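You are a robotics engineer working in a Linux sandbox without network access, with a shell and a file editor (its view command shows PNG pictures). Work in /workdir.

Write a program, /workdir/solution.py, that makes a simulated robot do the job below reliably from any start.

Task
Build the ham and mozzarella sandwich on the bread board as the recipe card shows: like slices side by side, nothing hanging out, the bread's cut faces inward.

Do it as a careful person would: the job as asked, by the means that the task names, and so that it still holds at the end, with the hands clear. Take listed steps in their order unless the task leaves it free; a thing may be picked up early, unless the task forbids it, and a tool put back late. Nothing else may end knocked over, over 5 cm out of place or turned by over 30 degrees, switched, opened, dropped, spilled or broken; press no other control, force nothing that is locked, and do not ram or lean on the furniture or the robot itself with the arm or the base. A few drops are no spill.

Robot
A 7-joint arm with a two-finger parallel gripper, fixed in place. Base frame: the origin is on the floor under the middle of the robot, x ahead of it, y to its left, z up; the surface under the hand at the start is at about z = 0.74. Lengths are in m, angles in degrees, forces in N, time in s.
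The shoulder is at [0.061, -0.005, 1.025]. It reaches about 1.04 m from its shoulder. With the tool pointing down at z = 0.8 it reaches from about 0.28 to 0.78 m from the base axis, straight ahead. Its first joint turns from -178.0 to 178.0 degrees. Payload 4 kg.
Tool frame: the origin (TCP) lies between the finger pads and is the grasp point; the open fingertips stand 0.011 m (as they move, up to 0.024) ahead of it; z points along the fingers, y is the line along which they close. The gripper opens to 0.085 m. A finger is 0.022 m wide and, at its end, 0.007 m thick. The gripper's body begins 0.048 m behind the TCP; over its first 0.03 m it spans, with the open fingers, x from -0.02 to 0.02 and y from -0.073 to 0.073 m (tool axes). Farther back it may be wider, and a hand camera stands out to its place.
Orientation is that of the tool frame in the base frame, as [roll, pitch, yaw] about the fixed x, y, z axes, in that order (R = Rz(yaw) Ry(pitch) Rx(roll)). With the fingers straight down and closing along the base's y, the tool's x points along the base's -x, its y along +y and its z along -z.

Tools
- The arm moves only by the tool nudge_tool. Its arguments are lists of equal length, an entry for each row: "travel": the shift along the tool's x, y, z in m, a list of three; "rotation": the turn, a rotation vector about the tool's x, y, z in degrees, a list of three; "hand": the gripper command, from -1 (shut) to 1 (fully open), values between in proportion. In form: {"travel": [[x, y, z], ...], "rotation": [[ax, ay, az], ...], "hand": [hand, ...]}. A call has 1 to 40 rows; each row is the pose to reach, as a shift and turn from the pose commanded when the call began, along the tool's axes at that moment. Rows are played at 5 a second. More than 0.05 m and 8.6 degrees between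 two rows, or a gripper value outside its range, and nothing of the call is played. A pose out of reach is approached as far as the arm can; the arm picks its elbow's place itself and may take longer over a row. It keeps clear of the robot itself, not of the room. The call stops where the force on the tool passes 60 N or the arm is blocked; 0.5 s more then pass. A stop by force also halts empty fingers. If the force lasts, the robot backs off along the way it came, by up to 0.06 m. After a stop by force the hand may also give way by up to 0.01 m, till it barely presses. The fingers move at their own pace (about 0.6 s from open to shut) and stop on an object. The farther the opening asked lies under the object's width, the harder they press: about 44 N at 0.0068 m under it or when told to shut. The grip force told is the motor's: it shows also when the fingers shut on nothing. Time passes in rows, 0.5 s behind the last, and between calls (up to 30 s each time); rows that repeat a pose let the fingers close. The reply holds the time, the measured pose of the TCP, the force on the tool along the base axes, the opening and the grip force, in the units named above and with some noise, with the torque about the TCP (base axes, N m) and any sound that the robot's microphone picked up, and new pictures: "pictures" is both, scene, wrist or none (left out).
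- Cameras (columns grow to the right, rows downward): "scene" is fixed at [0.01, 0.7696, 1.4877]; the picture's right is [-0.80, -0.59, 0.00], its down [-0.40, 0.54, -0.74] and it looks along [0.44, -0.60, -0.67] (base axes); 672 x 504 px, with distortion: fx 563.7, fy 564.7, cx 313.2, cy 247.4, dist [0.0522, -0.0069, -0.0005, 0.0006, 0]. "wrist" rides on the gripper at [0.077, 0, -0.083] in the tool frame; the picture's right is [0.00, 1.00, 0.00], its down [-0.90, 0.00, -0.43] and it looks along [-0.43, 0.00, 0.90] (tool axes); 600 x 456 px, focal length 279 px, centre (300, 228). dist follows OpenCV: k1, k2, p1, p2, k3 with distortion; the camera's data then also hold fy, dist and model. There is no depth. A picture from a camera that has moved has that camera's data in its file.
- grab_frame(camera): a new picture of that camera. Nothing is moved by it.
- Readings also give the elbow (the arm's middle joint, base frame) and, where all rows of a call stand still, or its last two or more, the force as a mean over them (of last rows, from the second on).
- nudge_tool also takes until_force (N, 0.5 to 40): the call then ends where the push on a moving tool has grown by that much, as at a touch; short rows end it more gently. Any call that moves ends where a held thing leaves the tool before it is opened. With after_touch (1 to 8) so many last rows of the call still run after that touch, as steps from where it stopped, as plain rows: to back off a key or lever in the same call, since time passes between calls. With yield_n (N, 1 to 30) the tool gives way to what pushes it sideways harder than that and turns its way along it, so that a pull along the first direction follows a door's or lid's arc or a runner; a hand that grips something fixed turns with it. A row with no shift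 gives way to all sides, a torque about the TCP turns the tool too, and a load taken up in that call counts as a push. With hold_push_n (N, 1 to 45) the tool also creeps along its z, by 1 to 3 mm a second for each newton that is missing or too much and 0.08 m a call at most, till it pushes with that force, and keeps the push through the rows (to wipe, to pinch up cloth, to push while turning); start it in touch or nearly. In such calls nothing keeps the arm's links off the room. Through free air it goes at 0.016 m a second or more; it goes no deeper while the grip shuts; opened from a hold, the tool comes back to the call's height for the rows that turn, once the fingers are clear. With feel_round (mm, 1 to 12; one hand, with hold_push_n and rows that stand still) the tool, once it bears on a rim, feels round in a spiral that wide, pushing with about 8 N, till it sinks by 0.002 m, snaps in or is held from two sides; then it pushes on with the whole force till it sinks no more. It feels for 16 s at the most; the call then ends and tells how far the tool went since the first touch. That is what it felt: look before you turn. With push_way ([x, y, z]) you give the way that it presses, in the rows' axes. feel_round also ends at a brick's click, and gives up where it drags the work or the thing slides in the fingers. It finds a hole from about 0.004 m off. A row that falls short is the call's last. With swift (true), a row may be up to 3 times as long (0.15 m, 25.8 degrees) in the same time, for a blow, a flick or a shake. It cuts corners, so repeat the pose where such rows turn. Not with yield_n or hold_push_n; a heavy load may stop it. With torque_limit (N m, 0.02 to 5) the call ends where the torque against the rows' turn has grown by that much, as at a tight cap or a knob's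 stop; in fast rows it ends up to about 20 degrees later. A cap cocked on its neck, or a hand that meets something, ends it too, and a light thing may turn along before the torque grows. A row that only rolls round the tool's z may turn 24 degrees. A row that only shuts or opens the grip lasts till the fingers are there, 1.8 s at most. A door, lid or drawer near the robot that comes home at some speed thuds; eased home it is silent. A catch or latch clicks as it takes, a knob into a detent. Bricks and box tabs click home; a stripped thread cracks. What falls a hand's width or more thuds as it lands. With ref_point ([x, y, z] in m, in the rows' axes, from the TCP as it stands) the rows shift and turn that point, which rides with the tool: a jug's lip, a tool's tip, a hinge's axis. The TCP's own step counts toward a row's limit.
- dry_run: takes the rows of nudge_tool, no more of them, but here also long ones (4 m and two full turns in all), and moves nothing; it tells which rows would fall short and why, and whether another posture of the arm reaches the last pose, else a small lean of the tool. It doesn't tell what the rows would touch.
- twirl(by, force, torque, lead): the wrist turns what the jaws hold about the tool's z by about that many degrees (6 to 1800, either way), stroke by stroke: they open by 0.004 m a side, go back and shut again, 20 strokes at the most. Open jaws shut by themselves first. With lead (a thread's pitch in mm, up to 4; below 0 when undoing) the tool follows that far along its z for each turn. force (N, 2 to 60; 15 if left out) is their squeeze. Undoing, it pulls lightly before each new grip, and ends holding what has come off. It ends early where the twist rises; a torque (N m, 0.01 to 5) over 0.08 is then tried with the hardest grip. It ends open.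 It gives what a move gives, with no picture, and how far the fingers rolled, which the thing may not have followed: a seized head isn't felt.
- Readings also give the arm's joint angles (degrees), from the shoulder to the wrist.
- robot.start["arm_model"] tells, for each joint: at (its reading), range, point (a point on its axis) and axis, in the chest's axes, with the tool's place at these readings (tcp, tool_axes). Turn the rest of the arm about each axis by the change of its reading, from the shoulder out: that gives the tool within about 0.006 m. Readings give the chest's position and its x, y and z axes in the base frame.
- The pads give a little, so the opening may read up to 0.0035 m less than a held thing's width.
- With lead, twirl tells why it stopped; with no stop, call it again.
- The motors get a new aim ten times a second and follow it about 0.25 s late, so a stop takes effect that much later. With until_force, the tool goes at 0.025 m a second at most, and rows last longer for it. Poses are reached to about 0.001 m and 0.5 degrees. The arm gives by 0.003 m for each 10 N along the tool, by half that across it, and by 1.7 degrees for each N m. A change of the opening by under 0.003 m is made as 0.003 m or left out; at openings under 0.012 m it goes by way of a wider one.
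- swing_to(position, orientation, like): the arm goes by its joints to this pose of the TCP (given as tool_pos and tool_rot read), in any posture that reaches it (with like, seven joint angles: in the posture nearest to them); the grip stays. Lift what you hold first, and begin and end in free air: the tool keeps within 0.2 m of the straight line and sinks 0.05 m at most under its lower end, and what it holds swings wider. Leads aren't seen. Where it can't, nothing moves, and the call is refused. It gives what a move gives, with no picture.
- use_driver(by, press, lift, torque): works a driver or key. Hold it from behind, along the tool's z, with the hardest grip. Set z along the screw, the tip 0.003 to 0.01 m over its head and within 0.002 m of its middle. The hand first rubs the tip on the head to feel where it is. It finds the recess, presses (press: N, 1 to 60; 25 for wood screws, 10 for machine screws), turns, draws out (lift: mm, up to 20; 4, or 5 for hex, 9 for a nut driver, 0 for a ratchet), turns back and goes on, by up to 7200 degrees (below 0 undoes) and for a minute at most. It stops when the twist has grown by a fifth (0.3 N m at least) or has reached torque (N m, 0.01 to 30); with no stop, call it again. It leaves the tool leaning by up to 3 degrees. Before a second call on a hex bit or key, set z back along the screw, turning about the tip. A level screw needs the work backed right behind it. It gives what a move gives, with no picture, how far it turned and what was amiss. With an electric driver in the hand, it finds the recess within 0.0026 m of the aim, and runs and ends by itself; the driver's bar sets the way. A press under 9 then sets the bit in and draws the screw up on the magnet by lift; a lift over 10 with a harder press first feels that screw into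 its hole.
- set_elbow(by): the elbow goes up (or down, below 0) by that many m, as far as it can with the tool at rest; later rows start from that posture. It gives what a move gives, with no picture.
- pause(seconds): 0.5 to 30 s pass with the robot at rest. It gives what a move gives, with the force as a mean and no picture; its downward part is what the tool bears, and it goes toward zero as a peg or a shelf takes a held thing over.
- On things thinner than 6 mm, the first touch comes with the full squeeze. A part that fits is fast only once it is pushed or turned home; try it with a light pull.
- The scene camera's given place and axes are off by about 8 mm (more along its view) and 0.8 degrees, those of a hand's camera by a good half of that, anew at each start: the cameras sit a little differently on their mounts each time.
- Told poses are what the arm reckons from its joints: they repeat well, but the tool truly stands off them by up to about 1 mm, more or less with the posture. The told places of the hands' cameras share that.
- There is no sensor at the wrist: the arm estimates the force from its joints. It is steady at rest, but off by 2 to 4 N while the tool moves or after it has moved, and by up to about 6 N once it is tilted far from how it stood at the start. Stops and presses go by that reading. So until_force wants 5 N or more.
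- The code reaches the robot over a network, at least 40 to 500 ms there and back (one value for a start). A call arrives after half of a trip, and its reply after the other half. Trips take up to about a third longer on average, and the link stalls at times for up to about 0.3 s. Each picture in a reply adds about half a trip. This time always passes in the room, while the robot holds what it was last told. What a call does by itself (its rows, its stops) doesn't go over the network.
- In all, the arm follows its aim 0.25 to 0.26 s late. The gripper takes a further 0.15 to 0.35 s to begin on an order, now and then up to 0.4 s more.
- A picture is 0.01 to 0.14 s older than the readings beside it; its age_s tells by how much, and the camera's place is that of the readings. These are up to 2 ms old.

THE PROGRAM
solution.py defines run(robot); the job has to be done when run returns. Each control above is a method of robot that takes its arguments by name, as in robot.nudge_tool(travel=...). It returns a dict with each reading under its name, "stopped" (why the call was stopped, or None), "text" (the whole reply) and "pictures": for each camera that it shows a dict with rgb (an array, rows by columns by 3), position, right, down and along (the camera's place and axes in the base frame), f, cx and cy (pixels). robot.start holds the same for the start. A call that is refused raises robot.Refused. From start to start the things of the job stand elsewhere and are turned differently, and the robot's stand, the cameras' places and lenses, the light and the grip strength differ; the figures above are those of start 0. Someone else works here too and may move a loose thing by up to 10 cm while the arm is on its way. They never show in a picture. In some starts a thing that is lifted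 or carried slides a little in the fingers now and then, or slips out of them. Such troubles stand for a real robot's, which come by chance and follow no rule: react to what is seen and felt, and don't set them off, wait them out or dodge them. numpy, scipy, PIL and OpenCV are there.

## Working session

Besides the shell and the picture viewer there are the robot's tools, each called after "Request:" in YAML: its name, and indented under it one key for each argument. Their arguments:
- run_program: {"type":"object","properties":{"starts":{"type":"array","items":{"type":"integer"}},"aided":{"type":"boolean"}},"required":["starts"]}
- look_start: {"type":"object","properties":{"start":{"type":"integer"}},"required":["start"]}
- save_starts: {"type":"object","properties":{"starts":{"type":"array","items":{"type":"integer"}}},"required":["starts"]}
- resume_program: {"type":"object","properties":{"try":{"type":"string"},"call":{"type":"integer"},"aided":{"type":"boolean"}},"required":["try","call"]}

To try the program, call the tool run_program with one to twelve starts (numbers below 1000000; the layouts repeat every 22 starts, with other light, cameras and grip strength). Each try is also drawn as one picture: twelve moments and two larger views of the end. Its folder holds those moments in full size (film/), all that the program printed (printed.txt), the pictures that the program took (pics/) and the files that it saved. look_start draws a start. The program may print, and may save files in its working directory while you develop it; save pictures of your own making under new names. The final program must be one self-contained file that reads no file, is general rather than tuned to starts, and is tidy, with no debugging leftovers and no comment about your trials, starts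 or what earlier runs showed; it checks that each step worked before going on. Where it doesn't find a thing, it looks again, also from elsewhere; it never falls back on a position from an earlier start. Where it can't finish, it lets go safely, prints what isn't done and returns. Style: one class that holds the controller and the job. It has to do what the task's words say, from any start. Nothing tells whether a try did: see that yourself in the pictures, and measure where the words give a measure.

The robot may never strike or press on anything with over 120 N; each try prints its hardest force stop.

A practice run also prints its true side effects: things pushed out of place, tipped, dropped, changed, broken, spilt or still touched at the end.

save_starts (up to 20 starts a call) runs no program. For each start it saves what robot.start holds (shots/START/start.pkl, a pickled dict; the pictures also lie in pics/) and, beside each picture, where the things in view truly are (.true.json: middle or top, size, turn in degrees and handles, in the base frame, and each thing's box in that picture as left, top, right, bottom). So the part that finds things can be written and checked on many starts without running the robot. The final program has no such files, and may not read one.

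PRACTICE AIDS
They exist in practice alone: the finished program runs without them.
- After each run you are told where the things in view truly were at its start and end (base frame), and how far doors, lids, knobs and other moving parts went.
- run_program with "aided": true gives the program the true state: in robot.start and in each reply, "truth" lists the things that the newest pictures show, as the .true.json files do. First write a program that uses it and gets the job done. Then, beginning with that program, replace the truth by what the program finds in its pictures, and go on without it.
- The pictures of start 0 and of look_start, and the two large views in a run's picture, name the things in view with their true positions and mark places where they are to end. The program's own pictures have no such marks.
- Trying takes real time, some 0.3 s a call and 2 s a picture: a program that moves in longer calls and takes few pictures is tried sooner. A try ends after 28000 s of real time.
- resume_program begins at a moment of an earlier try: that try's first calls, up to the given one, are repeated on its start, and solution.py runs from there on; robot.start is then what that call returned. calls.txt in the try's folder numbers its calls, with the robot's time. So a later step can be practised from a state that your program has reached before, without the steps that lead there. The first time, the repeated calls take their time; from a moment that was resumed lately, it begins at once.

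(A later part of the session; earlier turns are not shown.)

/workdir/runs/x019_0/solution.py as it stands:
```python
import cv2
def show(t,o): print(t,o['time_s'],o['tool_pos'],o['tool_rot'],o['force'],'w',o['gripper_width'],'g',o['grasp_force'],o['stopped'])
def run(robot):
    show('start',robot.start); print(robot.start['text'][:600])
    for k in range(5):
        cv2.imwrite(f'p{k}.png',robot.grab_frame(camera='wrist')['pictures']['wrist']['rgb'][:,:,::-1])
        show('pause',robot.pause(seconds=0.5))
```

```bash
cd /workdir && sed -n 1,420p src/sol.py
```

```text
"""Builds the ham and mozzarella sandwich of the recipe card on the bread board.

The hand camera finds every piece by its colour and outline. Each piece is gripped lightly, carried low, set on its
seat and then looked at again; what does not lie on its seat is fetched and laid anew. A heading is the direction of
the tool's x over the table, and a tilt leans the fingers that way to reach farther.
"""
import math
from collections import Counter, namedtuple

import cv2
import numpy as np
from scipy.optimize import least_squares
from scipy.spatial.transform import Rotation

BOARD, BOTTOM, COURGETTE, TOMATO = 'bread board', 'roll bottom', 'courgette slice', 'tomato slice'
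MOZZARELLA, HAM, ROCKET, TOP = 'mozzarella slice', 'ham slice', 'rocket leaf', 'roll top'

# The recipe card from the board up: each piece and how far along the roll it lies from the middle.
RECIPE = ((BOTTOM, 0), (COURGETTE, 0), (TOMATO, 0.029), (TOMATO, 0.029), (MOZZARELLA, 0.029), (MOZZARELLA, 0.029),
          (HAM, 0.031), (HAM, 0.031), (ROCKET, 0.032), (ROCKET, 0.032), (TOP, 0))

# An outline is a superellipse, given at some (height, size) slices; the contrast is the colour step across it.
Look = namedtuple('Look', 'length width power slices hue saturation value contrast rough')
LOOKS = {
    BOARD: Look(0.280, 0.180, 24, ((0, 1), (0.016, 1)), (22, 42), (0.25, 0.62), 0.3, (1, 0, -1), 0.003),
    BOTTOM: Look(0.136, 0.0573, 2.7, ((0.018, 1),), (35, 62), (0.09, 0.32), 0.3, (-0.4, 0, 1), 0.0015),
    COURGETTE: Look(0.1222, 0.0463, 2.75, ((0.007, 1),), (45, 68), (0.26, 0.65), 0.25, (0.6, 0.4, 0), 0.0015),
    TOMATO: Look(0.0492, 0.0492, 2, ((0, 1), (0.008, 1)), (-35, 23), (0.15, 1), 0.25, (1, -1, 0), 0.0015),
    MOZZARELLA: Look(0.0515, 0.0515, 2, ((0.001, 1), (0.008, 1)), (-60, 300), (0, 0.14), 0.38, (0.2, 0.2, 0.5), 0.003),
    HAM: Look(0.0725, 0.0623, 6, ((0.0015, 1),), (-25, 14), (0.15, 0.66), 0.3, (0.7, -1.2, 0.5), 0.003),
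    ROCKET: Look(0.0682, 0.0368, 2.1, ((0.0015, 1),), (76, 140), (0.15, 0.95), 0.08, (-0.6, 1.1, -0.5), 0.003),
    TOP: Look(0.145, 0.061, 2.8, ((0.003, 1), (0.011, 0.97), (0.017, 0.86), (0.022, 0.6)), (20, 43), (0.3, 0.85),
              0.2, (0.6, 0, -1.2), 0.002),
}

# The openings around and on a piece, by how much a grip is tightened, the fingertips' height over its underside, the
# most tilt it can be carried with, and how far off its seat (m, degrees) it may lie.
Handling = namedtuple('Handling', 'height wide narrow notch tips tilt off askew')
HANDLING = {
    BOTTOM: Handling(0.018, 0.072, 0.053, 0.001, 0.0075, 20, 0.030, 20),
    COURGETTE: Handling(0.007, 0.062, 0.0469, 0.0003, 0.001, 28, 0.005, 5),
    TOMATO: Handling(0.008, 0.066, 0.045, 0.001, 0.001, 20, 0.005, 90),
    MOZZARELLA: Handling(0.0085, 0.066, 0.0482, 0.001, 0.001, 20, 0.005, 90),
    HAM: Handling(0.002, 0.028, 0, 0, 0, 0, 0.010, 18),
    ROCKET: Handling(0.003, 0.044, 0.016, 0.002, 0, 0, 0.008, 20),
    TOP: Handling(0.025, 0.074, 0.052, 0.001, 0.0015, 0, 0.005, 5),
}

Picture = namedtuple('Picture', 'rgb hsv glare edges free position axes focal centre')
Sighting = namedtuple('Sighting', 'name xy yaw base fit')
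Grip = namedtuple('Grip', 'xy heading tilt side')

SHOULDER = np.array([0.06, 0, 1.025])
WRIST, REACH, WRIST_TURN = 0.3095, 0.716, 150
OPEN, FINGER = 0.085, 0.011
TABLE, PLATTER_FLOOR, BOARD_HEIGHT = 0.74, 0.004, 0.016
HAM_PINCH, HAM_FLAP = 0.026, 0.056
TRIES = 12


class SandwichMaker:
    def __init__(self, robot):
        self.robot = robot
        self.reply = robot.start
        self.opening = OPEN
        self.white = None
        self.mount = np.zeros(6)
        self.table = TABLE
        self.board = None
        self.roll = None
        self.spots = {name: [] for name in LOOKS}
        self.laid = []
        self.tries = Counter()
        self.layings = Counter()
        self.failed = []
        self.reviewed = False
        self.holding = None
        self.lost_at = None

    # Geometry

    @staticmethod
    def way(angle):
        return np.array([math.cos(math.radians(angle)), math.sin(math.radians(angle))])

    @staticmethod
    def bearing(vector):
        return math.degrees(math.atan2(vector[1], vector[0]))

    @staticmethod
    def nearest(angle, other, period=180):
        """The angle's equivalent that is nearest to the other angle."""
        return other + (angle - other + period / 2) % period - period / 2

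    @staticmethod
    def attitude(heading, tilt):
        return Rotation.from_euler('ZXY', [heading, 180, tilt], degrees=True)

    @staticmethod
    def tip(opening):
        """How far the fingertips stand ahead of the TCP."""
        return math.sqrt(0.0575 ** 2 - (opening / 2 - 0.0057) ** 2) - 0.0335

    @staticmethod
    def outline(look, count=72):
        """Evenly spaced points round a piece, in its own frame, and their outward normals."""
        angle = np.linspace(0, 2 * math.pi, 721)
        rays = np.c_[np.cos(angle), np.sin(angle)]
        half = np.array([look.length, look.width]) / 2
        dense = rays / (np.abs(rays / half) ** look.power).sum(1, keepdims=True) ** (1 / look.power)
        arc = np.r_[0, np.cumsum(np.linalg.norm(np.diff(dense, axis=0), axis=1))]
        points = dense[np.searchsorted(arc, np.linspace(0, arc[-1], count, endpoint=False))]
        normals = np.sign(points) * np.abs(points / half) ** (look.power - 1) / half
        return points, normals / np.linalg.norm(normals, axis=1, keepdims=True)

    def azimuth(self, point):
        return self.bearing(point[:2] - SHOULDER[:2])

    def put(self, points, xy, yaw):
        """Points of a frame at xy, turned by yaw, in the base frame."""
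        c, s = self.way(yaw)
        return points @ np.array([[c, s], [-s, c]]) + xy

    def local(self, points, thing):
        return self.put(points - thing.xy, 0, -thing.yaw)

    def covers(self, thing, points, margin=0.0):
        look = LOOKS[thing.name]
        return (np.abs(self.local(points, thing)) < np.array([look.length, look.width]) / 2 + margin).all()

    def over(self, grip, z, opening):
        """The TCP that has the fingertips over the grip's place, with their lowest corner at z."""
        tips = np.r_[grip.xy, z + FINGER * math.sin(math.radians(grip.tilt))]
        return tips - self.attitude(grip.heading, grip.tilt).apply([0, 0, self.tip(opening)])

    def overreach(self, tcp, rotation):
        """How much too far out from the shoulder a pose lies."""
        wrist = tcp - rotation.apply([0, 0, WRIST]) - SHOULDER
        return np.linalg.norm(wrist[:2]) - math.sqrt(REACH ** 2 - wrist[2] ** 2)

    def stance(self, grip, z, most):
        """The grip with the least tilt, up to the most, that reaches down to z; None if there is none."""
        for tilt in range(grip.tilt, most + 1, 2):
            grip = grip._replace(tilt=tilt)
            if self.overreach(self.over(grip, z, 0), self.attitude(grip.heading, tilt)) < 0:
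                return grip
        return None

    # Moving

    def pose(self):
        return np.array(self.reply['tool_pos']), Rotation.from_euler('xyz', self.reply['tool_rot'], degrees=True)

    def play(self, rows, **options):
        """Plays rows of (TCP, rotation, opening); tells whether they ran to their end."""
        tcp, rotation = self.pose()
        back = rotation.inv()
        self.reply = self.robot.nudge_tool(
            travel=[back.apply(row[0] - tcp).tolist() for row in rows],
            rotation=[(back * row[1]).as_rotvec(degrees=True).tolist() for row in rows],
            hand=[2 * row[2] / OPEN - 1 for row in rows], **options)
        self.opening = rows[-1][2]
        stopped = self.reply['stopped']
        if stopped and 'left the tool' in stopped:
            self.lost_at = self.pose()[0][:2]
        elif stopped and not options:
            raise RuntimeError(f'the arm was {stopped}')
        return not stopped

    def path(self, goal, heading, tilt, step):
        """Rows from here to a pose that stay within reach and keep the wrist off its end stop."""
        start, rotation = self.pose()
        ahead = rotation.apply([1, 0, 0])
        first = np.r_[start, self.nearest(self.bearing(ahead), self.azimuth(start), 360),
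                      math.degrees(math.asin(ahead[2]))]
        change = np.r_[goal, self.nearest(heading, self.azimuth(goal), 360), tilt] - first
        count = math.ceil(max(np.linalg.norm(change[:3]) / step, np.linalg.norm(change[3:]) / 7.5, 1))
        rows = []
        for pose in first + np.outer(np.arange(1, count + 1) / count, change):
            tcp, rotation = pose[:3], self.attitude(*pose[3:])
            inward = SHOULDER - tcp + rotation.apply([0, 0, WRIST])
            tcp[:2] += self.way(self.bearing(inward)) * max(self.overreach(tcp, rotation) - 0.013, 0)
            rows.append((tcp, rotation, self.opening))
        return rows

    def move(self, grip, z, step=0.035, within=0.004):
        """Brings the fingertips over the grip's place at height z, or as near as the arm reaches."""
        goal = self.over(grip, z, self.opening)
        for _ in range(8):
            rows = self.path(goal, grip.heading, grip.tilt, step)
            whole = self.play((rows + rows[-1:])[:24])
            tcp, rotation = self.pose()
            miss = np.abs(tcp - rows[-1][0]).max()
            if whole and miss < within and (rotation.inv() * rows[-1][1]).magnitude() < 0.02:
                return
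            within += 0.0003
        raise RuntimeError('the arm does not get where it is sent')

    def rise(self, by, step=0.015):
        tcp, rotation = self.pose()
        count = math.ceil(abs(by) / step)
        self.play([(tcp + [0, 0, by * min(row + 1, count) / count], rotation, self.opening)
                   for row in range(count + 1)])

    def hand(self, opening):
        for _ in range(3):
            if self.play([(*self.pose(), opening)] * 4) and abs(self.reply['gripper_width'] - opening) < 0.005:
                return

    def squeeze(self):
        """Waits until the jaws, which may swing on a soft piece, are at rest; returns their mean force."""
        readings = []
        for _ in range(12):
            readings = readings[-2:] + [(self.reply['gripper_width'], self.reply['grasp_force'])]
            if len(readings) == 3 and np.ptp(readings, 0)[0] < 0.0009:
                break
            self.reply = self.robot.pause(seconds=0.5)
        return np.mean(readings, 0)[1]

    def descend(self, grip, z):
        """Lowers the fingertips gently to z; returns how far short of it they met something."""
        goal = self.over(grip, z, self.opening)
        rows = self.path(goal, grip.heading, grip.tilt, 0.005)
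        self.play(rows + rows[-1:], until_force=7)
        return self.pose()[0][2] - goal[2]

    def touch(self, grip, z):
        """Rests the fingertips on a surface that is expected at z; returns its height."""
        short = self.descend(grip, z + 0.003)
        if short > 0.002:
            return z + 0.003 + short
        self.move(grip, z + 0.003, within=0.0007)
        for depth in z - np.arange(0.0018, 0.016, 0.0016):
            goal = self.over(grip, depth, self.opening)
            self.play([(goal, self.attitude(grip.heading, grip.tilt), self.opening)] * 2)
            short = self.pose()[0][2] - goal[2]
            if short > 0.0008:
                self.rise(short)
                return depth + short
        raise RuntimeError('the fingers find no surface under them')

    # Seeing

    def snap(self):
        frame = self.robot.grab_frame(camera='wrist')['pictures']['wrist']
        return self.develop(frame, *self.pose(), self.reply['gripper_width'])

    def develop(self, frame, tcp, rotation, opening):
        """Balances a frame's colours on the steel table, marks its edges and masks the gripper."""
        rgb = frame['rgb'].astype(np.float32) / 255
        if self.white is None:
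            low, high = rgb.min(2), rgb.max(2)
            steel = rgb[(low > 0.35) & (high < 0.96) & (high < 1.3 * low)]
            self.white = np.median(steel / steel[:, 1:2], 0)
        rgb = rgb / self.white
        soft = cv2.GaussianBlur(rgb, (0, 0), 0.9)
        hsv = cv2.cvtColor(soft, cv2.COLOR_RGB2HSV)
        hsv[..., 0] = (hsv[..., 0] + 60) % 360 - 60
        slope = np.hypot(cv2.Sobel(soft, -1, 1, 0), cv2.Sobel(soft, -1, 0, 1)).max(2) / 8 / (hsv[..., 2] + 0.15)
        picture = Picture(cv2.GaussianBlur(rgb, (0, 0), 0.6), hsv, np.median(frame['rgb'], 2) > 240,
                          np.clip((slope - 0.02) / 0.04, 0, 1), np.ones_like(slope), np.array(frame['position']),
                          np.array([frame['right'], frame['down'], frame['along']]), frame['f'],
                          np.array([frame['cx'], frame['cy']]))
        pad, tip = opening / 2, self.tip(opening)
        finger = [(0.012, pad - 0.0005, tip + 0.001), (0.012, pad + 0.009, tip + 0.001),
                  (0.014, pad + 0.016, tip - 0.012), (0.014, pad - 0.0005, tip - 0.04), (0.016, pad + 0.02, tip - 0.04)]
        knuckle = [(0.02, pad + 0.022, tip - 0.036), (0.02, pad, tip - 0.038), (0.02, 0.075, -0.055),
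                   (0.02, 0.005, -0.055)]
        palm = [(0.04, 0.04, -0.06), (0.04, 0, -0.06)]
        for part in map(np.array, (finger, knuckle, palm)):
            for side in (-1, 1):
                corners = np.vstack([part * [1, side, 1], part * [-1, side, 1]])
                pixels = self.project(picture, tcp + rotation.apply(corners))
                cv2.fillConvexPoly(picture.free, cv2.convexHull(np.int32(pixels)), 0)
        return picture

    def camera(self, picture, mount=None):
        """The camera's place and axes, corrected for how it sits on its mount."""
        mount = self.mount if mount is None else mount
        return picture.position + mount[:3] @ picture.axes, Rotation.from_rotvec(mount[3:]).as_matrix() @ picture.axes

    def project(self, picture, points, mount=None):
        position, axes = self.camera(picture, mount)
        local = (points - position) @ axes.T
        return local[..., :2] / np.maximum(local[..., 2:], 1e-3) * picture.focal + picture.centre

    def sample(self, picture, layer, xy, z):
        """A layer of the picture where it shows these points; zero outside of the picture."""
        points = np.dstack([xy.reshape(len(xy), -1, 2), np.broadcast_to(z, xy.shape[:-1]).reshape(len(xy), -1)])
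        pixels = np.float32(np.clip(self.project(picture, points), -9, 9999))
        return cv2.remap(layer, pixels, None, cv2.INTER_LINEAR).reshape(xy.shape[:-1] + layer.shape[2:])

    @staticmethod
    def coloured(picture, look):
        """Where a picture has a thing's colour; a pale thing may also be washed out by glare."""
        low, high = (look.hue[0], look.saturation[0], look.value), (look.hue[1], look.saturation[1], 9)
        return ((cv2.inRange(picture.hsv, low, high) > 0) | picture.glare & (look.saturation[0] < 0.1)) * picture.free

    def share(self, picture, name, xy, z):
        """The part of these points, as far as they are in view, that has the colour of the named thing."""
        colour = self.sample(picture, self.coloured(picture, LOOKS[name]), xy, z)
        return colour.sum() / max(self.sample(picture, picture.free, xy, z).sum(), 1)

    def trace(self, picture, guess, span=0.006, squeeze=1.0):
        """Fits a thing's outline to the picture's edges near a guess; None where the thing is not there."""
        look, xy, yaw, scale = LOOKS[guess.name], guess.xy, guess.yaw, 1.0
        eye = self.camera(picture)[0]
        shape, outward = self.outline(look._replace(width=look.width * squeeze))
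        heights, sizes = np.array(look.slices).T + [[guess.base], [0]]
        each = np.arange(len(shape))
        stiffness = np.diag([1e-3, 1e-3, 1e-4 if look.length > look.width else 1, 1e-4])
        for reach in (span, span, 0.6 * span, look.rough + 0.001):
            normals = self.put(outward, 0, yaw)
            rings = np.array([self.put(shape * size * scale, xy, yaw) for size in sizes])
            rim = (((rings - eye[:2]) * normals).sum(2) / (eye[2] - heights)[:, None]).argmax(0)
            points, steps = rings[rim, each], np.linspace(-1, 1, 41) * (reach + 0.001)
            probes = [points[:, None] + normals[:, None] * (steps[:, None] + side) for side in (-0.0007, 0.0007)]
            inner, outer = (self.sample(picture, picture.rgb, probe, heights[rim, None]) for probe in probes)
            free = np.minimum(*(self.sample(picture, picture.free, probe, heights[rim, None]) for probe in probes)) > 0.99
            change = (inner - outer) / (inner.max(2, keepdims=True) + 0.15)
            edge = free * (np.maximum(change @ look.contrast, 0) + 0.15 * np.linalg.norm(change, axis=2))
            best = (edge * (1 - 0.6 * (steps / steps[-1]) ** 2)).argmax(1)
            strength, apart = edge[each, best], np.abs(steps - steps[best, None])
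            peak = np.maximum(edge - 0.6 * strength[:, None], 0) * (apart < 0.0013) + 1e-9 * (apart == 0)
            offset = (peak * steps).sum(1) / peak.sum(1)
            seen = free[:, 14:27].all(1)
            weight = clear = seen * np.clip(strength / 0.08, 0, 1)
            arm = points - xy
            lever = np.c_[normals, arm[:, 0] * normals[:, 1] - arm[:, 1] * normals[:, 0], (arm * normals).sum(1)]
            for _ in range(6):
                step = np.linalg.solve(lever.T * weight @ lever + stiffness, lever.T * weight @ offset)
                miss = offset - lever @ step
                weight = clear / (1 + (2 * miss / look.rough) ** 2)
            xy, yaw, scale = xy + step[:2], yaw + math.degrees(step[2]), scale * (1 + step[3])
        fit = (clear * (np.abs(miss) < look.rough)).sum() / max(seen.sum(), 1)
        inside = self.put(np.vstack([shape * size for size in (0.3, 0.6, 0.85)]), xy, yaw)
        colour = self.share(picture, guess.name, inside, heights[-1])
        if fit < 0.55 or seen.mean() < 0.4 or abs(scale - 1) > 0.14 or colour < 0.4:
            return None
        return guess._replace(xy=xy, yaw=yaw, fit=fit * min(seen.mean() / 0.75, 1))

    def search(self, picture, name, centre, radius, base):
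        """The things of that name that lie at height base within a radius of the centre, the clearest first."""
        look = LOOKS[name]
        cell = look.width / 22 + 0.0005
        margin = int((look.length / 2 + 0.008) / cell) + 1
        count = int(radius / cell) + margin
        grid = np.dstack(np.meshgrid(*(middle + np.arange(-count, count + 1) * cell for middle in centre)))
        coloured = self.coloured(picture, look)
        layers = [self.sample(picture, layer, grid, base + look.slices[len(look.slices) // 2][0])
                  for layer in (coloured, picture.free, coloured * picture.hsv[..., 1])]
        yaws = range(0, 180, 10 if look.length > look.width else 180)
        shape, outward = self.outline(look)
        scores = []
        for yaw in yaws:
            body, ring = np.zeros((2, 2 * margin + 1, 2 * margin + 1), np.float32)
            for mask, points in ((body, shape), (ring, shape + outward * 0.007)):
                cv2.fillConvexPoly(mask, np.int32(np.round(self.put(points, 0, yaw) / cell + margin)), 1)
            (inside, seen, depth), (around, seen_around, depth_around) = (
                [cv2.matchTemplate(layer, mask / mask.sum(), cv2.TM_CCORR) for layer in layers]
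                for mask in (body, ring - body))
            # The same colour round about counts against a match, unless it is paler there, like wood under crust.
            deeper = np.clip(depth / np.maximum(inside, 0.01) - depth_around / np.maximum(around, 0.01), 0, 0.15)
            scores.append(inside / np.maximum(seen, 0.7) - (0.7 - 4.5 * deeper) * around / np.maximum(seen_around, 0.3))
        score, turn = np.max(scores, 0), np.argmax(scores, 0)
        found = []
        for _ in range(8):
            row, column = np.unravel_index(score.argmax(), score.shape)
            if score[row, column] < 0.4:
                break
            guess = Sighting(name, grid[row + margin, column + margin], yaws[turn[row, column]], base, 0)
            sighting = self.trace(picture, guess, 0.003 + 1.5 * cell)
            if sighting and sighting.fit > 0.68:
                found.append(sighting)
            cv2.circle(score, (int(column), int(row)), int(0.7 * look.width / cell), 0, -1)
        found.sort(key=lambda sighting: -sighting.fit)
        return [sighting for rank, sighting in enumerate(found)
                if all(np.linalg.norm(sighting.xy - clearer.xy) > 0.6 * look.width for clearer in found[:rank])]

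    def clutter(self, picture, piece):
        """A layer that marks the rims and things around a piece, and in part what is hidden."""
        look = LOOKS[piece.name]
        shape, outward = self.outline(look)
        border = self.put(shape + outward * (0.008 if piece.name in (BOTTOM, COURGETTE) else 0.004), piece.xy, piece.yaw)
        hull = np.vstack([np.c_[border, np.full(len(border), piece.base + z)] for z in (0, look.slices[-1][0])])
        layer = np.where(picture.free > 0, picture.edges, np.float32(0.1))
        return cv2.fillConvexPoly(layer, cv2.convexHull(np.int32(self.project(picture, hull))), 0)

    # Finding things

    def level(self):
        """The height at which the next piece of the recipe is to lie."""
        below = {piece.name for piece in self.laid} - {name for name, _ in RECIPE[len(self.laid):]}
        return self.table + BOARD_HEIGHT + sum(HANDLING[name].height for name in below)

    def on_stack(self, xy):
        return bool(self.laid) and self.covers(self.roll, xy, 0.003)

    def support(self, xy):
        """The height at which a loose piece would lie at that place."""
        if self.on_stack(xy):
            return self.level()
        return self.table + (BOARD_HEIGHT if self.board and self.covers(self.board, xy) else PLATTER_FLOOR)

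    def scan(self, picture, name, centre, radius):
        """The things of that name near a place that are not yet part of the sandwich."""
        if name == BOARD:
            return self.search(picture, name, centre, radius, self.table)
        bases = {self.table + PLATTER_FLOOR, self.table + BOARD_HEIGHT, self.level()}
        return [piece for base in bases for piece in self.search(picture, name, centre, radius, base)
                if abs(self.support(piece.xy) - base) < 0.001
                and all(other.name != name or np.linalg.norm(other.xy - piece.xy) > 0.02 for other in self.laid)]

    def view(self, spot, height, turn=0, tilt=0):
        """A picture of a spot with the fingertips that high over the table."""
        heading = self.azimuth(spot) + turn
        grip = Grip(spot - 0.025 * self.way(heading), heading, tilt, 0)
        z = max(self.table + height, self.level() + 0.075 if self.laid and self.near_stack(spot) else 0)
        if self.opening < OPEN:
            self.hand(OPEN)
```

```bash
cd /workdir && sed -n 420,875p src/sol.py; cat src/dev.py; cat mk.sh
```

```text
            self.hand(OPEN)
        self.move(grip if tilt else self.stance(grip, z, 26) or grip._replace(tilt=26), z)
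        return self.snap()

    def survey(self, wanted, turn=90):
        """Sweeps the table for the wanted things; keeps the places that more than one view agrees on."""
        seen = {name: [] for name in wanted}
        azimuths = np.arange(-39, 60, 13)
        for azimuth in azimuths if self.azimuth(self.pose()[0]) < 10 else azimuths[::-1]:
            spot = SHOULDER[:2] + (0.56 if turn else 0.5) * self.way(azimuth)
            picture = self.view(spot, 0.28, turn, 25)
            for name in wanted:
                for thing in self.scan(picture, name, spot, 0.36):
                    same = [group for group in seen[name] if np.linalg.norm(group[0].xy - thing.xy) < 0.03]
                    if same:
                        same[0].append(thing)
                    else:
                        seen[name].append([thing])
        for name in wanted:
            groups = sorted(seen[name], key=lambda group: -sum(thing.fit for thing in group))
            self.spots[name] += [np.mean([thing.xy for thing in group], 0) for group in groups if len(group) > 1]

    def locate(self, name):
        """Finds a thing where it was last seen, or else anywhere; returns it and the picture that shows it."""
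        spots = self.spots[name]
        views = ((0.26, 0, 25), (0.26, 90, 25)) if name == BOARD else ((0.09, 0), (0.15, 70))
        for turn in (None, 90, 0, -90):
            if turn is not None:
                self.survey([name], turn)
            while spots:
                for view in views:
                    picture = self.view(spots[0], *view)
                    found = self.scan(picture, name, spots[0], 0.13)
                    if found:
                        thing = min(found, key=lambda thing: np.linalg.norm(thing.xy - spots[0]))
                        spots[0] = thing.xy
                        return thing, picture
                spots.pop(0)
        raise RuntimeError(f'no {name} is to be found')

    def calibrate(self):
        """Learns how the hand camera sits on its mount, from views of the small slices from all sides."""
        marks = [(name, xy) for name in (TOMATO, MOZZARELLA, HAM, ROCKET) for xy in self.spots[name][:2]]
        middle, base = np.median([xy for _, xy in marks], 0), self.table + PLATTER_FLOOR
        seen = []
        for view in ((0.28, 90, 25), (0.18, 100), (0.18, 10), (0.18, -80), (0.12, -20)):
            picture = self.view(middle, *view)
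            for index, (name, xy) in enumerate(marks):
                for piece in self.search(picture, name, xy, 0.02, base)[:1]:
                    z = base + np.mean(LOOKS[name].slices, 0)[0]
                    seen.append((picture, index, z, self.project(picture, np.r_[piece.xy, z])))

        def misses(values):
            places = values[6:].reshape(-1, 2)
            return np.concatenate([self.project(picture, np.r_[places[index], z], values[:6]) - pixel
                                   for picture, index, z, pixel in seen] + [values[:6] / 0.025])

        start = np.r_[self.mount, np.ravel([xy for _, xy in marks])]
        result = least_squares(misses, start, loss='soft_l1', f_scale=0.4, x_scale=0.001)
        if len(seen) < 12 or np.median(np.abs(result.fun)) > 1:
            return False
        self.mount = result.x[:6]
        return True

    def find_board(self):
        """Finds the board; until the roll lies on it, plans the roll along its middle, within reach."""
        self.board, _ = self.locate(BOARD)
        if not self.laid:
            ends = self.put(np.array([[0.06, 0], [-0.06, 0]]), self.board.xy, self.board.yaw)
            excess = np.clip(np.linalg.norm(ends - SHOULDER[:2], axis=1).max() - 0.7, 0, 0.045)
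            xy = self.board.xy - excess * self.way(self.azimuth(self.board.xy))
            self.roll = self.board._replace(name=BOTTOM, xy=xy)

    def prepare(self):
        """Looks over the table, feels its height on the board and calibrates the camera."""
        home = self.attitude(90, 0).as_euler('xyz', degrees=True).tolist()
        self.reply = self.robot.swing_to(position=[0.52, 0, 1.04], orientation=home, like=[0, 25, 0, 85, 0, 70, 90])
        for turn in (90, 0, -90):
            missing = [name for name in LOOKS if not self.spots[name]]
            if missing:
                self.survey(missing, turn)
        missing = [name for name in LOOKS if not self.spots[name]]
        if missing:
            raise RuntimeError(f'no {" and no ".join(missing)} is to be found')
        self.find_board()
        grip = Grip(self.roll.xy, self.azimuth(self.roll.xy), 0, 0)
        self.move(grip, self.table + BOARD_HEIGHT + 0.03)
        self.table = self.touch(grip, self.table + BOARD_HEIGHT) - BOARD_HEIGHT
        self.rise(0.08, 0.04)
        if not self.calibrate():
            for name in (TOMATO, MOZZARELLA, HAM, ROCKET):
                self.spots[name].clear()
            self.survey([TOMATO, MOZZARELLA, HAM, ROCKET])
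            if not self.calibrate():
                raise RuntimeError('the hand camera cannot be calibrated')
        self.find_board()

    # Handling the pieces

    def seat(self):
        """Where the next piece of the recipe is to lie; the second of two like slices goes beside the first."""
        name, offset = RECIPE[len(self.laid)]
        if self.laid and self.laid[-1].name == name and self.local(self.laid[-1].xy, self.roll)[0] > 0:
            offset = -offset
        return Sighting(name, self.roll.xy + offset * self.way(self.roll.yaw), self.roll.yaw, self.level(), 1)

    def near_stack(self, xy):
        return np.linalg.norm(xy - self.roll.xy) < 0.17

    def headroom(self, xy):
        """The height at which a piece or the fingertips pass over everything near that place."""
        return max(self.table + 0.037, self.level() + 0.018 if self.near_stack(xy) else 0)

    def laying_grip(self, grip, seat):
        """The grip as it is when its piece lies on the seat. Both hams have their pinched edge the same way, so
        that the fingers let go of the second one over the smooth edge of the first."""
        if seat.name != HAM:
            return grip._replace(xy=seat.xy, heading=self.nearest(seat.yaw, self.azimuth(seat.xy)))
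        return grip._replace(xy=seat.xy + HAM_PINCH * self.way(seat.yaw),
                             heading=self.nearest(seat.yaw + 90 * grip.side, self.azimuth(seat.xy), 360))

    def grips(self, piece):
        """The grips on a piece that the wrist can turn to, both here and at its seat."""
        look, azimuth = LOOKS[piece.name], self.azimuth(piece.xy)
        if piece.name == HAM:
            options = [Grip(piece.xy + side * HAM_PINCH * self.way(heading - 90), heading, 0, side)
                       for heading in (piece.yaw + 90, piece.yaw - 90) for side in (1, -1)]
        elif look.length > look.width or self.on_stack(piece.xy):
            yaw = piece.yaw if look.length > look.width else self.roll.yaw
            options = [Grip(piece.xy, yaw + turn, 0, 0) for turn in (0, 180)]
        else:
            options = [Grip(piece.xy, azimuth + turn, 0, 0) for turn in range(-90, 90, 15)]
        return [grip for grip in options
                if all(abs(self.nearest(pose.heading - self.azimuth(pose.xy), 0, 360)) < WRIST_TURN
                       for pose in (grip, self.laying_grip(grip, self.seat())))]

    def footprints(self, grip, handling):
        """Points on the floor that the two fingers sweep as they close."""
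        across = np.linspace(handling.narrow / 2, handling.wide / 2 + 0.009, 12)
        points = np.dstack(np.meshgrid(np.linspace(-FINGER - 0.003, FINGER + 0.002, 14), np.r_[across, -across]))
        return self.put(points, grip.xy, grip.heading)

    def choose_grip(self, piece, picture):
        """The grip with the most room for the fingers and the least tilt; None if the piece lies too far out."""
        handling, clutter = HANDLING[piece.name], self.clutter(picture, piece)

        def cost(grip):
            tried = sum(np.linalg.norm(grip.xy - other.xy) < 0.005
                        and abs(self.nearest(grip.heading - other.heading, 0)) < 20 for other in self.failed)
            return (self.sample(picture, clutter, self.footprints(grip, handling), piece.base).mean() + 0.1 * tried
                    + grip.tilt / 300 + abs(self.nearest(grip.heading - self.azimuth(grip.xy), 0, 360)) / 3000)

        reached = [self.stance(grip, piece.base + handling.tips, handling.tilt) for grip in self.grips(piece)]
        return min(filter(None, reached), key=cost, default=None)

    def lower_around(self, piece, grip):
        """Sets the open fingers down at a piece; returns the grip and the height of what the piece lies on, or
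        None if the piece has moved or something is in the way."""
        handling = HANDLING[piece.name]
        hover = max(self.headroom(grip.xy), piece.base + handling.height + 0.008)
        self.opening = handling.wide
        self.move(grip, hover, within=0.001)
        again = self.trace(self.snap(), piece)
        if not again or np.linalg.norm(again.xy - piece.xy) > 0.004:
            return None
        grip = grip._replace(xy=grip.xy + again.xy - piece.xy)
        if piece.name == BOTTOM or self.on_stack(piece.xy):
            floor = piece.base + max(self.descend(grip, piece.base + handling.tips + 0.002) - 0.001, 0)
        else:
            floor = self.touch(grip, piece.base)
        if floor > piece.base + 0.002 + handling.height / 3:
            self.failed.append(grip)
            self.move(grip, hover, step=0.015)
            return None
        return grip, floor

    def close_on(self, piece, grip, floor):
        """Takes hold of the piece between the fingers; tells whether they feel it."""
        handling = HANDLING[piece.name]
        narrow = handling.narrow - handling.notch * bool(self.failed)
        if piece.name == HAM:
            self.rise(-0.0025)
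            self.hand(0)
            return self.feels(HAM)
        if piece.name == ROCKET:
            rotation = self.attitude(grip.heading, grip.tilt)
            self.play([(self.over(grip, floor - 0.0003, opening), rotation, opening)
                       for opening in np.repeat(np.linspace(handling.wide, narrow, 5), [1, 1, 1, 1, 3])])
            return True
        growth = (self.tip(narrow) - self.tip(handling.wide)) * math.cos(math.radians(grip.tilt))
        self.move(grip, floor + handling.tips + growth, within=0.0007)
        if piece.name == COURGETTE:
            # It dents easily, so the jaws first only centre it.
            self.hand(handling.narrow + 0.001)
        for opening in narrow - handling.notch * np.arange(12):
            # The jaws make no small steps, so a tighter grip starts from a wider opening.
            if self.opening < opening + 0.004:
                self.hand(opening + 0.007)
            self.hand(opening)
            if self.squeeze() > 0.45:
                return True
        return False

    def feels(self, name):
        if name == HAM:
            return self.reply['gripper_width'] > 0.0012
        return name == ROCKET or self.reply['grasp_force'] > 0.6 or self.squeeze() > 0.25

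    def in_hand(self, picture, name, grip, z):
        """How far ahead of the fingertips, which are at height z, the held piece's middle is; None if it is not
        held as it should be."""
        handling = HANDLING[name]
        tcp, rotation = self.pose()
        tips = (tcp + rotation.apply([0, 0, self.tip(self.opening)]))[:2]
        if not self.feels(name):
            return None
        if name in (HAM, MOZZARELLA):
            return 0
        if name == ROCKET:
            strip = np.dstack(np.meshgrid(np.linspace(-0.024, -0.004, 11), np.linspace(-0.004, 0.004, 5)))
            return 0 if self.share(picture, name, self.put(strip, tips, grip.heading), z + 0.008) > 0.5 else None
        guess = Sighting(name, tips, grip.heading, z - handling.tips, 0)
        for ahead in (0, 0.008, -0.008, 0.016, -0.016):
            piece = self.trace(picture, guess._replace(xy=tips + ahead * self.way(grip.heading)), squeeze=0.92)
            if piece:
                slid = self.local(piece.xy, guess)[0]
                return slid if abs(slid) > 0.0035 else 0
        return None

    def set_down(self, name, grip, floor):
        """Lays the held piece on a surface so that the grip is at its place, lets go and lifts the hand."""
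        handling = HANDLING[name]
        if name == HAM:
            self.drape(grip, floor)
        else:
            self.move(grip, max(self.headroom(grip.xy), floor + 0.018) + handling.tips, step=0.03, within=0.0007)
            self.move(grip, floor + handling.tips + (0.002 if name == ROCKET else 0.0008), step=0.005, within=0.002)
            self.hand(handling.wide)
        self.holding = None
        self.rise(0.04)

    def drape(self, grip, floor):
        """Lowers the hanging ham while moving toward its pinched edge, so that it unrolls flat."""
        way, rotation = grip.side * self.way(grip.heading - 90), self.attitude(grip.heading, grip.tilt)
        end = grip.xy - 0.0075 * way

        def row(along, height, opening=0.0):
            return self.over(grip._replace(xy=end + along * way), floor + height, opening), rotation, opening

        self.move(grip._replace(xy=end - 0.042 * way), floor + HAM_FLAP + 0.005, step=0.03, within=0.0007)
        self.play([row(-0.042 * left, 0.008 + 0.046 * left) for left in np.linspace(1, 0, 11)])
        self.play([row(0, 0.0045)])
        self.play([row(opening / 3, 0.0045, opening) for opening in np.repeat([0.014, 0.028], 3)])
        self.hand(0.028)

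    def stands(self, picture, thing):
        """Whether a thing is still where it was."""
        again = self.trace(picture, thing)
        if thing.name == BOARD or again and thing.name not in (HAM, ROCKET):
            return bool(again) and np.linalg.norm(again.xy - thing.xy) < 0.005
        inside = self.put(self.outline(LOOKS[thing.name])[0] * 0.5, thing.xy, thing.yaw)
        return self.share(picture, thing.name, inside, thing.base + HANDLING[thing.name].height) > 0.7

    def bare(self, picture):
        """The part of the roll's place where the board shows."""
        shape = self.outline(LOOKS[BOTTOM])[0]
        inside = self.put(np.vstack([shape * 0.4, shape * 0.8]), self.roll.xy, self.roll.yaw)
        return self.share(picture, BOARD, inside, self.level())

    def stack_stands(self, picture):
        return self.stands(picture, self.laid[-1]) if self.laid else self.bare(picture) > 0.7

    def carry(self, piece, grip, floor):
        """Carries the held piece to beside its seat, checks hand and stack from there, and lays it."""
        name, seat = piece.name, self.seat()
        goal = self.laying_grip(grip, seat)
        lift = HAM_FLAP if name == HAM else HANDLING[name].tips
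        self.holding, self.lost_at = (name, grip, floor), None
        watched = self.laid[-1].xy if name == HAM else self.roll.xy
        stops = self.put(np.array([[-0.03, 0.08], [-0.03, -0.08]]), watched, goal.heading)
        beside = min((goal._replace(xy=xy) for xy in stops),
                     key=lambda stop: np.linalg.norm(stop.xy - SHOULDER[:2]) + 0.2 * np.linalg.norm(stop.xy - grip.xy))
        low, high = self.headroom(grip.xy) + lift, self.headroom(seat.xy) + lift
        self.move(grip, low, step=0.015)
        if self.in_hand(self.snap(), name, grip, low) is None:
            self.failed.append(grip)
            self.give_back()
            return
        if not self.near_stack(grip.xy):
            gate = goal._replace(xy=self.roll.xy + 0.17 * self.way(self.bearing(grip.xy - self.roll.xy)))
            self.move(gate, low, step=0.03)
            self.move(gate, high, step=0.015)
        self.move(beside, high, step=0.03, within=0.001)
        picture = self.snap()
        ahead = self.in_hand(picture, name, beside, high)
        if ahead is None:
            if self.lost_at is not None:
                self.spots[name].insert(0, self.lost_at)
            self.give_back()
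        elif not self.reviewed and not self.stack_stands(picture):
            self.give_back()
            self.review()
        else:
            self.set_down(name, goal._replace(xy=goal.xy - ahead * self.way(goal.heading)), seat.base)
            self.spots[name][0] = seat.xy
            self.layings[len(self.laid)] += 1
            self.failed, self.reviewed = [], False
            if not self.stands(self.view(seat.xy, 0.09), self.board):
                self.spots[name][0] = self.follow_board(seat).xy

    def give_back(self):
        """Sets what is still held down where it was taken from; opens the hand if it is empty."""
        name, grip, floor = self.holding
        lift = HAM_FLAP if name == HAM else HANDLING[name].tips
        if self.feels(name):
            self.move(grip, max(self.headroom(self.pose()[0][:2]), self.headroom(grip.xy)) + lift, step=0.03)
            self.set_down(name, grip, floor)
        self.holding = None
        self.hand(OPEN)

    def drag(self, piece):
        """Presses lightly on a piece that lies too far out or hemmed in and draws it to free room within reach."""
        handling, azimuth = HANDLING[piece.name], self.azimuth(piece.xy)
        top = piece.base + handling.height
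        grip = self.stance(Grip(piece.xy + 0.01 * self.way(azimuth), azimuth, 10, 0), top, 50)
        if not grip:
            raise RuntimeError(f'the {piece.name} lies out of reach')
        picture = self.view(piece.xy - 0.03 * self.way(azimuth), 0.16)
        again = self.trace(picture, piece)
        if not again and piece.name not in (HAM, ROCKET) or again and np.linalg.norm(again.xy - piece.xy) > 0.008:
            return
        clutter, (shape, outward) = self.clutter(picture, piece), self.outline(LOOKS[piece.name])
        aslant = self.nearest(azimuth - piece.yaw, 0) if piece.name == COURGETTE else 0

        def cost(option):
            shift, turn = option
            later = Grip(piece.xy + shift, self.nearest(piece.yaw + turn, azimuth), handling.tilt * 0.75, 0)
            border = np.array([self.put(shape + outward * 0.007, piece.xy + shift * part, piece.yaw + turn * part)
                               for part in (0.5, 0.75, 1, 1)])
            blocked = sum(self.sample(picture, clutter, points, piece.base).sum() * weight
                          for points, weight in ((border, 0.006), (self.footprints(later, handling), 0.002)))
            excess = self.overreach(self.over(later, piece.base, 0), self.attitude(later.heading, later.tilt))
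            return blocked + 15 * max(excess + 0.006, 0) + np.linalg.norm(shift) + abs(turn) / 1000

        shift, turn = min(((distance * self.way(veer), np.clip(aslant, -most, most)) for most in (0, 10, 20)
                           for distance in np.arange(0.02, 0.12, 0.01) for veer in range(0, 360, 12)), key=cost)
        goal = grip._replace(xy=piece.xy + shift + 0.01 * self.way(azimuth + turn), heading=azimuth + turn)
        self.opening = 0.018
        self.move(grip, max(self.headroom(grip.xy), top + 0.012))
        top = self.touch(grip, top)
        self.rise(-0.0015)
        if piece.name in (HAM, ROCKET):
            self.play(self.path(self.over(goal, top, self.opening), goal.heading, goal.tilt, 0.004), hold_push_n=4)
        else:
            self.move(goal, top - 0.0005, step=0.006)
        self.rise(0.03)
        self.spots[piece.name][0], self.failed = piece.xy + shift, []

    # The job

    def seated(self, piece):
        """Whether a piece lies on its seat; a little more is allowed each time it has been laid anew."""
        handling, seat = HANDLING[piece.name], self.seat()
        slack = 1 + 0.4 * max(self.layings[len(self.laid)] - 1, 0)
        return (np.linalg.norm(piece.xy - seat.xy) < handling.off * slack
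                and abs(self.nearest(piece.yaw - seat.yaw, 0)) <= handling.askew * slack)

    def accept(self, piece, picture):
        """Counts a piece as laid; its like, if it has been pushed off its own seat, is to be laid again."""
        self.spots[piece.name].pop(0)
        if self.laid and self.laid[-1].name == piece.name and piece.name != HAM and not self.stack_stands(picture):
            self.spots[piece.name].insert(0, self.laid.pop().xy)
        self.laid.append(piece)
        self.failed = []
        if piece.name == BOTTOM:
            self.roll = piece._replace(yaw=self.nearest(piece.yaw, self.roll.yaw))

    def move_along(self, before, after, piece):
        """Notes that the stack has moved as a thing did; returns where that leaves a piece on it."""
        turn = self.nearest(after.yaw - before.yaw, 0)
        piece, self.roll, *self.laid = (
            part._replace(xy=self.put(part.xy - before.xy, after.xy, turn), yaw=part.yaw + turn)
            for part in [piece, self.roll] + self.laid)
        return piece

    def follow_board(self, piece):
        """Finds the board again and notes how it has moved; returns where that leaves a piece on it."""
        before, (self.board, _) = self.board, self.locate(BOARD)
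        if np.linalg.norm(self.board.xy - before.xy) < 0.004:
            return piece
        return self.move_along(before, self.board, piece)

    def review(self):
        """Finds board and stack again after they have been moved, and takes off the list what is no longer laid."""
        self.reviewed = True
        if not self.laid:
            self.find_board()
            return
        self.follow_board(self.roll)
        while self.laid:
            last, picture = self.laid[-1], self.view(self.roll.xy, 0.13)
            if self.stack_stands(picture):
                return
            moved = self.bare(picture) > 0.15 and self.search(picture, last.name, last.xy, 0.11, last.base)
            if moved:
                self.move_along(last, min(moved, key=lambda piece: np.linalg.norm(piece.xy - last.xy)), last)
                return
            self.spots[last.name].insert(0, self.laid.pop().xy)

    def advance(self):
        """Looks for the recipe's next piece and brings it one step nearer to lying on its seat."""
        name = RECIPE[len(self.laid)][0]
        piece, picture = self.locate(name)
        if self.seated(piece):
            self.accept(piece, picture)
            return
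        self.tries[len(self.laid)] += 1
        if self.tries[len(self.laid)] > TRIES:
            raise RuntimeError(f'the {name} will not come to lie on its seat')
        grip = self.choose_grip(piece, picture)
        if not grip or len(self.failed) >= 2 + 2 * (name == HAM) and not self.on_stack(piece.xy):
            self.drag(piece)
            return
        lowered = self.lower_around(piece, grip)
        if lowered and self.close_on(piece, *lowered):
            self.carry(piece, *lowered)
        elif lowered:
            self.failed.append(grip)
            self.hand(HANDLING[name].wide)
            self.rise(0.04)

    def withdraw(self):
        """Lets go of what is held and lifts the hand clear."""
        try:
            if self.holding:
                self.give_back()
            self.hand(min(self.opening + 0.02, OPEN))
            self.rise(0.06)
            spot = SHOULDER[:2] + 0.45 * self.way(self.azimuth(self.pose()[0]))
            self.move(Grip(spot, self.azimuth(spot), 0, 0), self.table + 0.26)
        except (RuntimeError, self.robot.Refused) as trouble:
            print(f'The hand could not be withdrawn: {trouble}.')

    def run(self):
        try:
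            self.prepare()
            while len(self.laid) < len(RECIPE):
                self.advance()
            print('The sandwich is built.')
        except (RuntimeError, self.robot.Refused) as trouble:
            print(f'Stopped: {trouble}. Not laid: {", ".join(name for name, _ in RECIPE[len(self.laid):])}.')
        self.withdraw()


def run(robot):
    SandwichMaker(robot).run()


import json, sys, time
class Dev(SandwichMaker):
    def __init__(s, robot):
        super().__init__(robot); s.k=0; s.f=open('log.jsonl','w'); s.g=open('dev.txt','w'); s.truth=[]
    def log(s,*a):
        print('%6.1f'%s.reply['time_s'],*a,file=s.g); s.g.flush()
    def stack(s):
        f=sys._getframe(2); o=[]
        while f and len(o)<3:
            if f.f_code.co_name not in o+['<genexpr>','wrap']: o.append(f.f_code.co_name)
            f=f.f_back
        return '<'.join(o)
    def snap(s):
        o=s.robot.grab_frame(camera='wrist'); c=o['pictures']['wrist']; s.truth=o.get('truth') or []
        cv2.imwrite(f'w{s.k:03d}.png',c['rgb'][:,:,::-1]); r=s.reply
        tag=s.stack()+' '+(RECIPE[len(s.laid)][0] if len(s.laid)<11 else 'end')
        s.f.write(json.dumps(dict(k=s.k,tag=tag,truth=s.truth,mount=s.mount.tolist(),cam={a:(b.tolist() if hasattr(b,'tolist') else b) for a,b in c.items() if a!='rgb'},tool=[r['tool_pos'],r['tool_rot'],r['gripper_width'],r['grasp_force']],t=r['time_s']))+'\n'); s.f.flush()
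        s.log('  pic',s.k,tag); s.k+=1
        return s.develop(c,*s.pose(),r['gripper_width'])
    def tru(s,p):
        T=[t for t in s.truth if t['name']==p.name]
        if not T: return 'no truth'
        t=min(T,key=lambda t:np.linalg.norm(t['centre'][:2]-p.xy)); y=t.get('yaw',0)
        if 'own_corners' in t:
            q=np.array(t['own_corners']); e=max([q[1]-q[0],q[2]-q[1]],key=np.linalg.norm); y=s.bearing(e)
        return 'true-%s yaw %.0f z %.3f %s'%(np.round(s.local(np.array(t['centre'][:2]),p)*1000,1),s.nearest(y-p.yaw,0) if p.name[0] not in 'tm' else 0,t['centre'][2],' '.join('%s %s'%(k,t[k]) for k in('tilt','lies_open') if k in t))
    def fmt(s,v):
        if isinstance(v,Picture): return 'pic'
        if isinstance(v,Sighting): return '<%s %s yaw %.0f base %.4f fit %.2f | %s>'%(v.name,np.round(v.xy,4),v.yaw,v.base,v.fit,s.tru(v))
        if isinstance(v,Grip): return '<G %s h %.0f t %.0f s %d>'%(np.round(v.xy,4),v.heading,v.tilt,v.side)
        if isinstance(v,(tuple,list)): return '('+', '.join(map(s.fmt,v))+')'
        if isinstance(v,float): return '%.4f'%v
        if isinstance(v,np.ndarray): return str(np.round(v,4))
        return str(v)
    def play(s,rows,**o):
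        try: return super().play(rows,**o)
        finally:
            r=s.reply
            s.log('   >',s.stack(),len(rows),'miss',np.round((np.array(r['tool_pos'])-rows[-1][0])*1000,1),'F',r['force'][2],'cmd %.1f w %.1f g'%(rows[-1][2]*1000,r['gripper_width']*1000),r['grasp_force'])
            if r['stopped']: s.log('  STOP',s.stack(),r['stopped'][:70],r['tool_pos'],r['force'],r['gripper_width'],r['grasp_force'])
            for l in r['text'].split('\n'):
                if 'reach' in l or 'sound' in l or 'heard' in l or 'short' in l: s.log('  TEXT',s.stack(),l[:200])
    def accept(s,p,pic):
        s.log('ACCEPT',s.fmt(p),'SEAT',s.tru(s.seat())); super().accept(p,pic)
    def calibrate(s):
        r=super().calibrate(); s.log('calibrate',r,np.round(s.mount[:3]*1000,1),np.round(np.degrees(s.mount[3:]),2),'table',s.table); return r
    def survey(s,w,turn=90):
        super().survey(w,turn); s.log('survey',turn,{n:s.fmt(s.spots[n]) for n in w})
    def in_hand(s,pic,name,grip,z):
        r=super().in_hand(pic,name,grip,z); tcp,R=s.pose()
        s.log('in_hand',s.fmt(r),'w',s.reply['gripper_width'],'g',s.reply['grasp_force'],'z %.4f'%z,s.tru(Sighting(name,(tcp+R.apply([0,0,s.tip(s.opening)]))[:2],grip.heading,z,0))); return r
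def _wrap(n,args):
    def wrap(s,*a,**k):
        if args: s.log(n,'>',s.fmt(a))
        r=getattr(SandwichMaker,n)(s,*a,**k)
        if not args: s.log(n,s.fmt(r),'w',s.reply['gripper_width'],'g',s.reply['grasp_force'],'F',s.reply['force'][2])
        return r
    setattr(Dev,n,wrap)
for n in 'locate choose_grip lower_around close_on stands squeeze touch'.split(): _wrap(n,0)
for n in 'give_back review drag follow_board move_along set_down'.split(): _wrap(n,1)
def run(robot):
    Dev(robot).run()
#!/bin/sh
cd /workdir; if [ "$1" = final ]; then cp src/sol.py solution.py; else cat src/sol.py src/dev.py > solution.py; fi; python3 -c "import solution"
```

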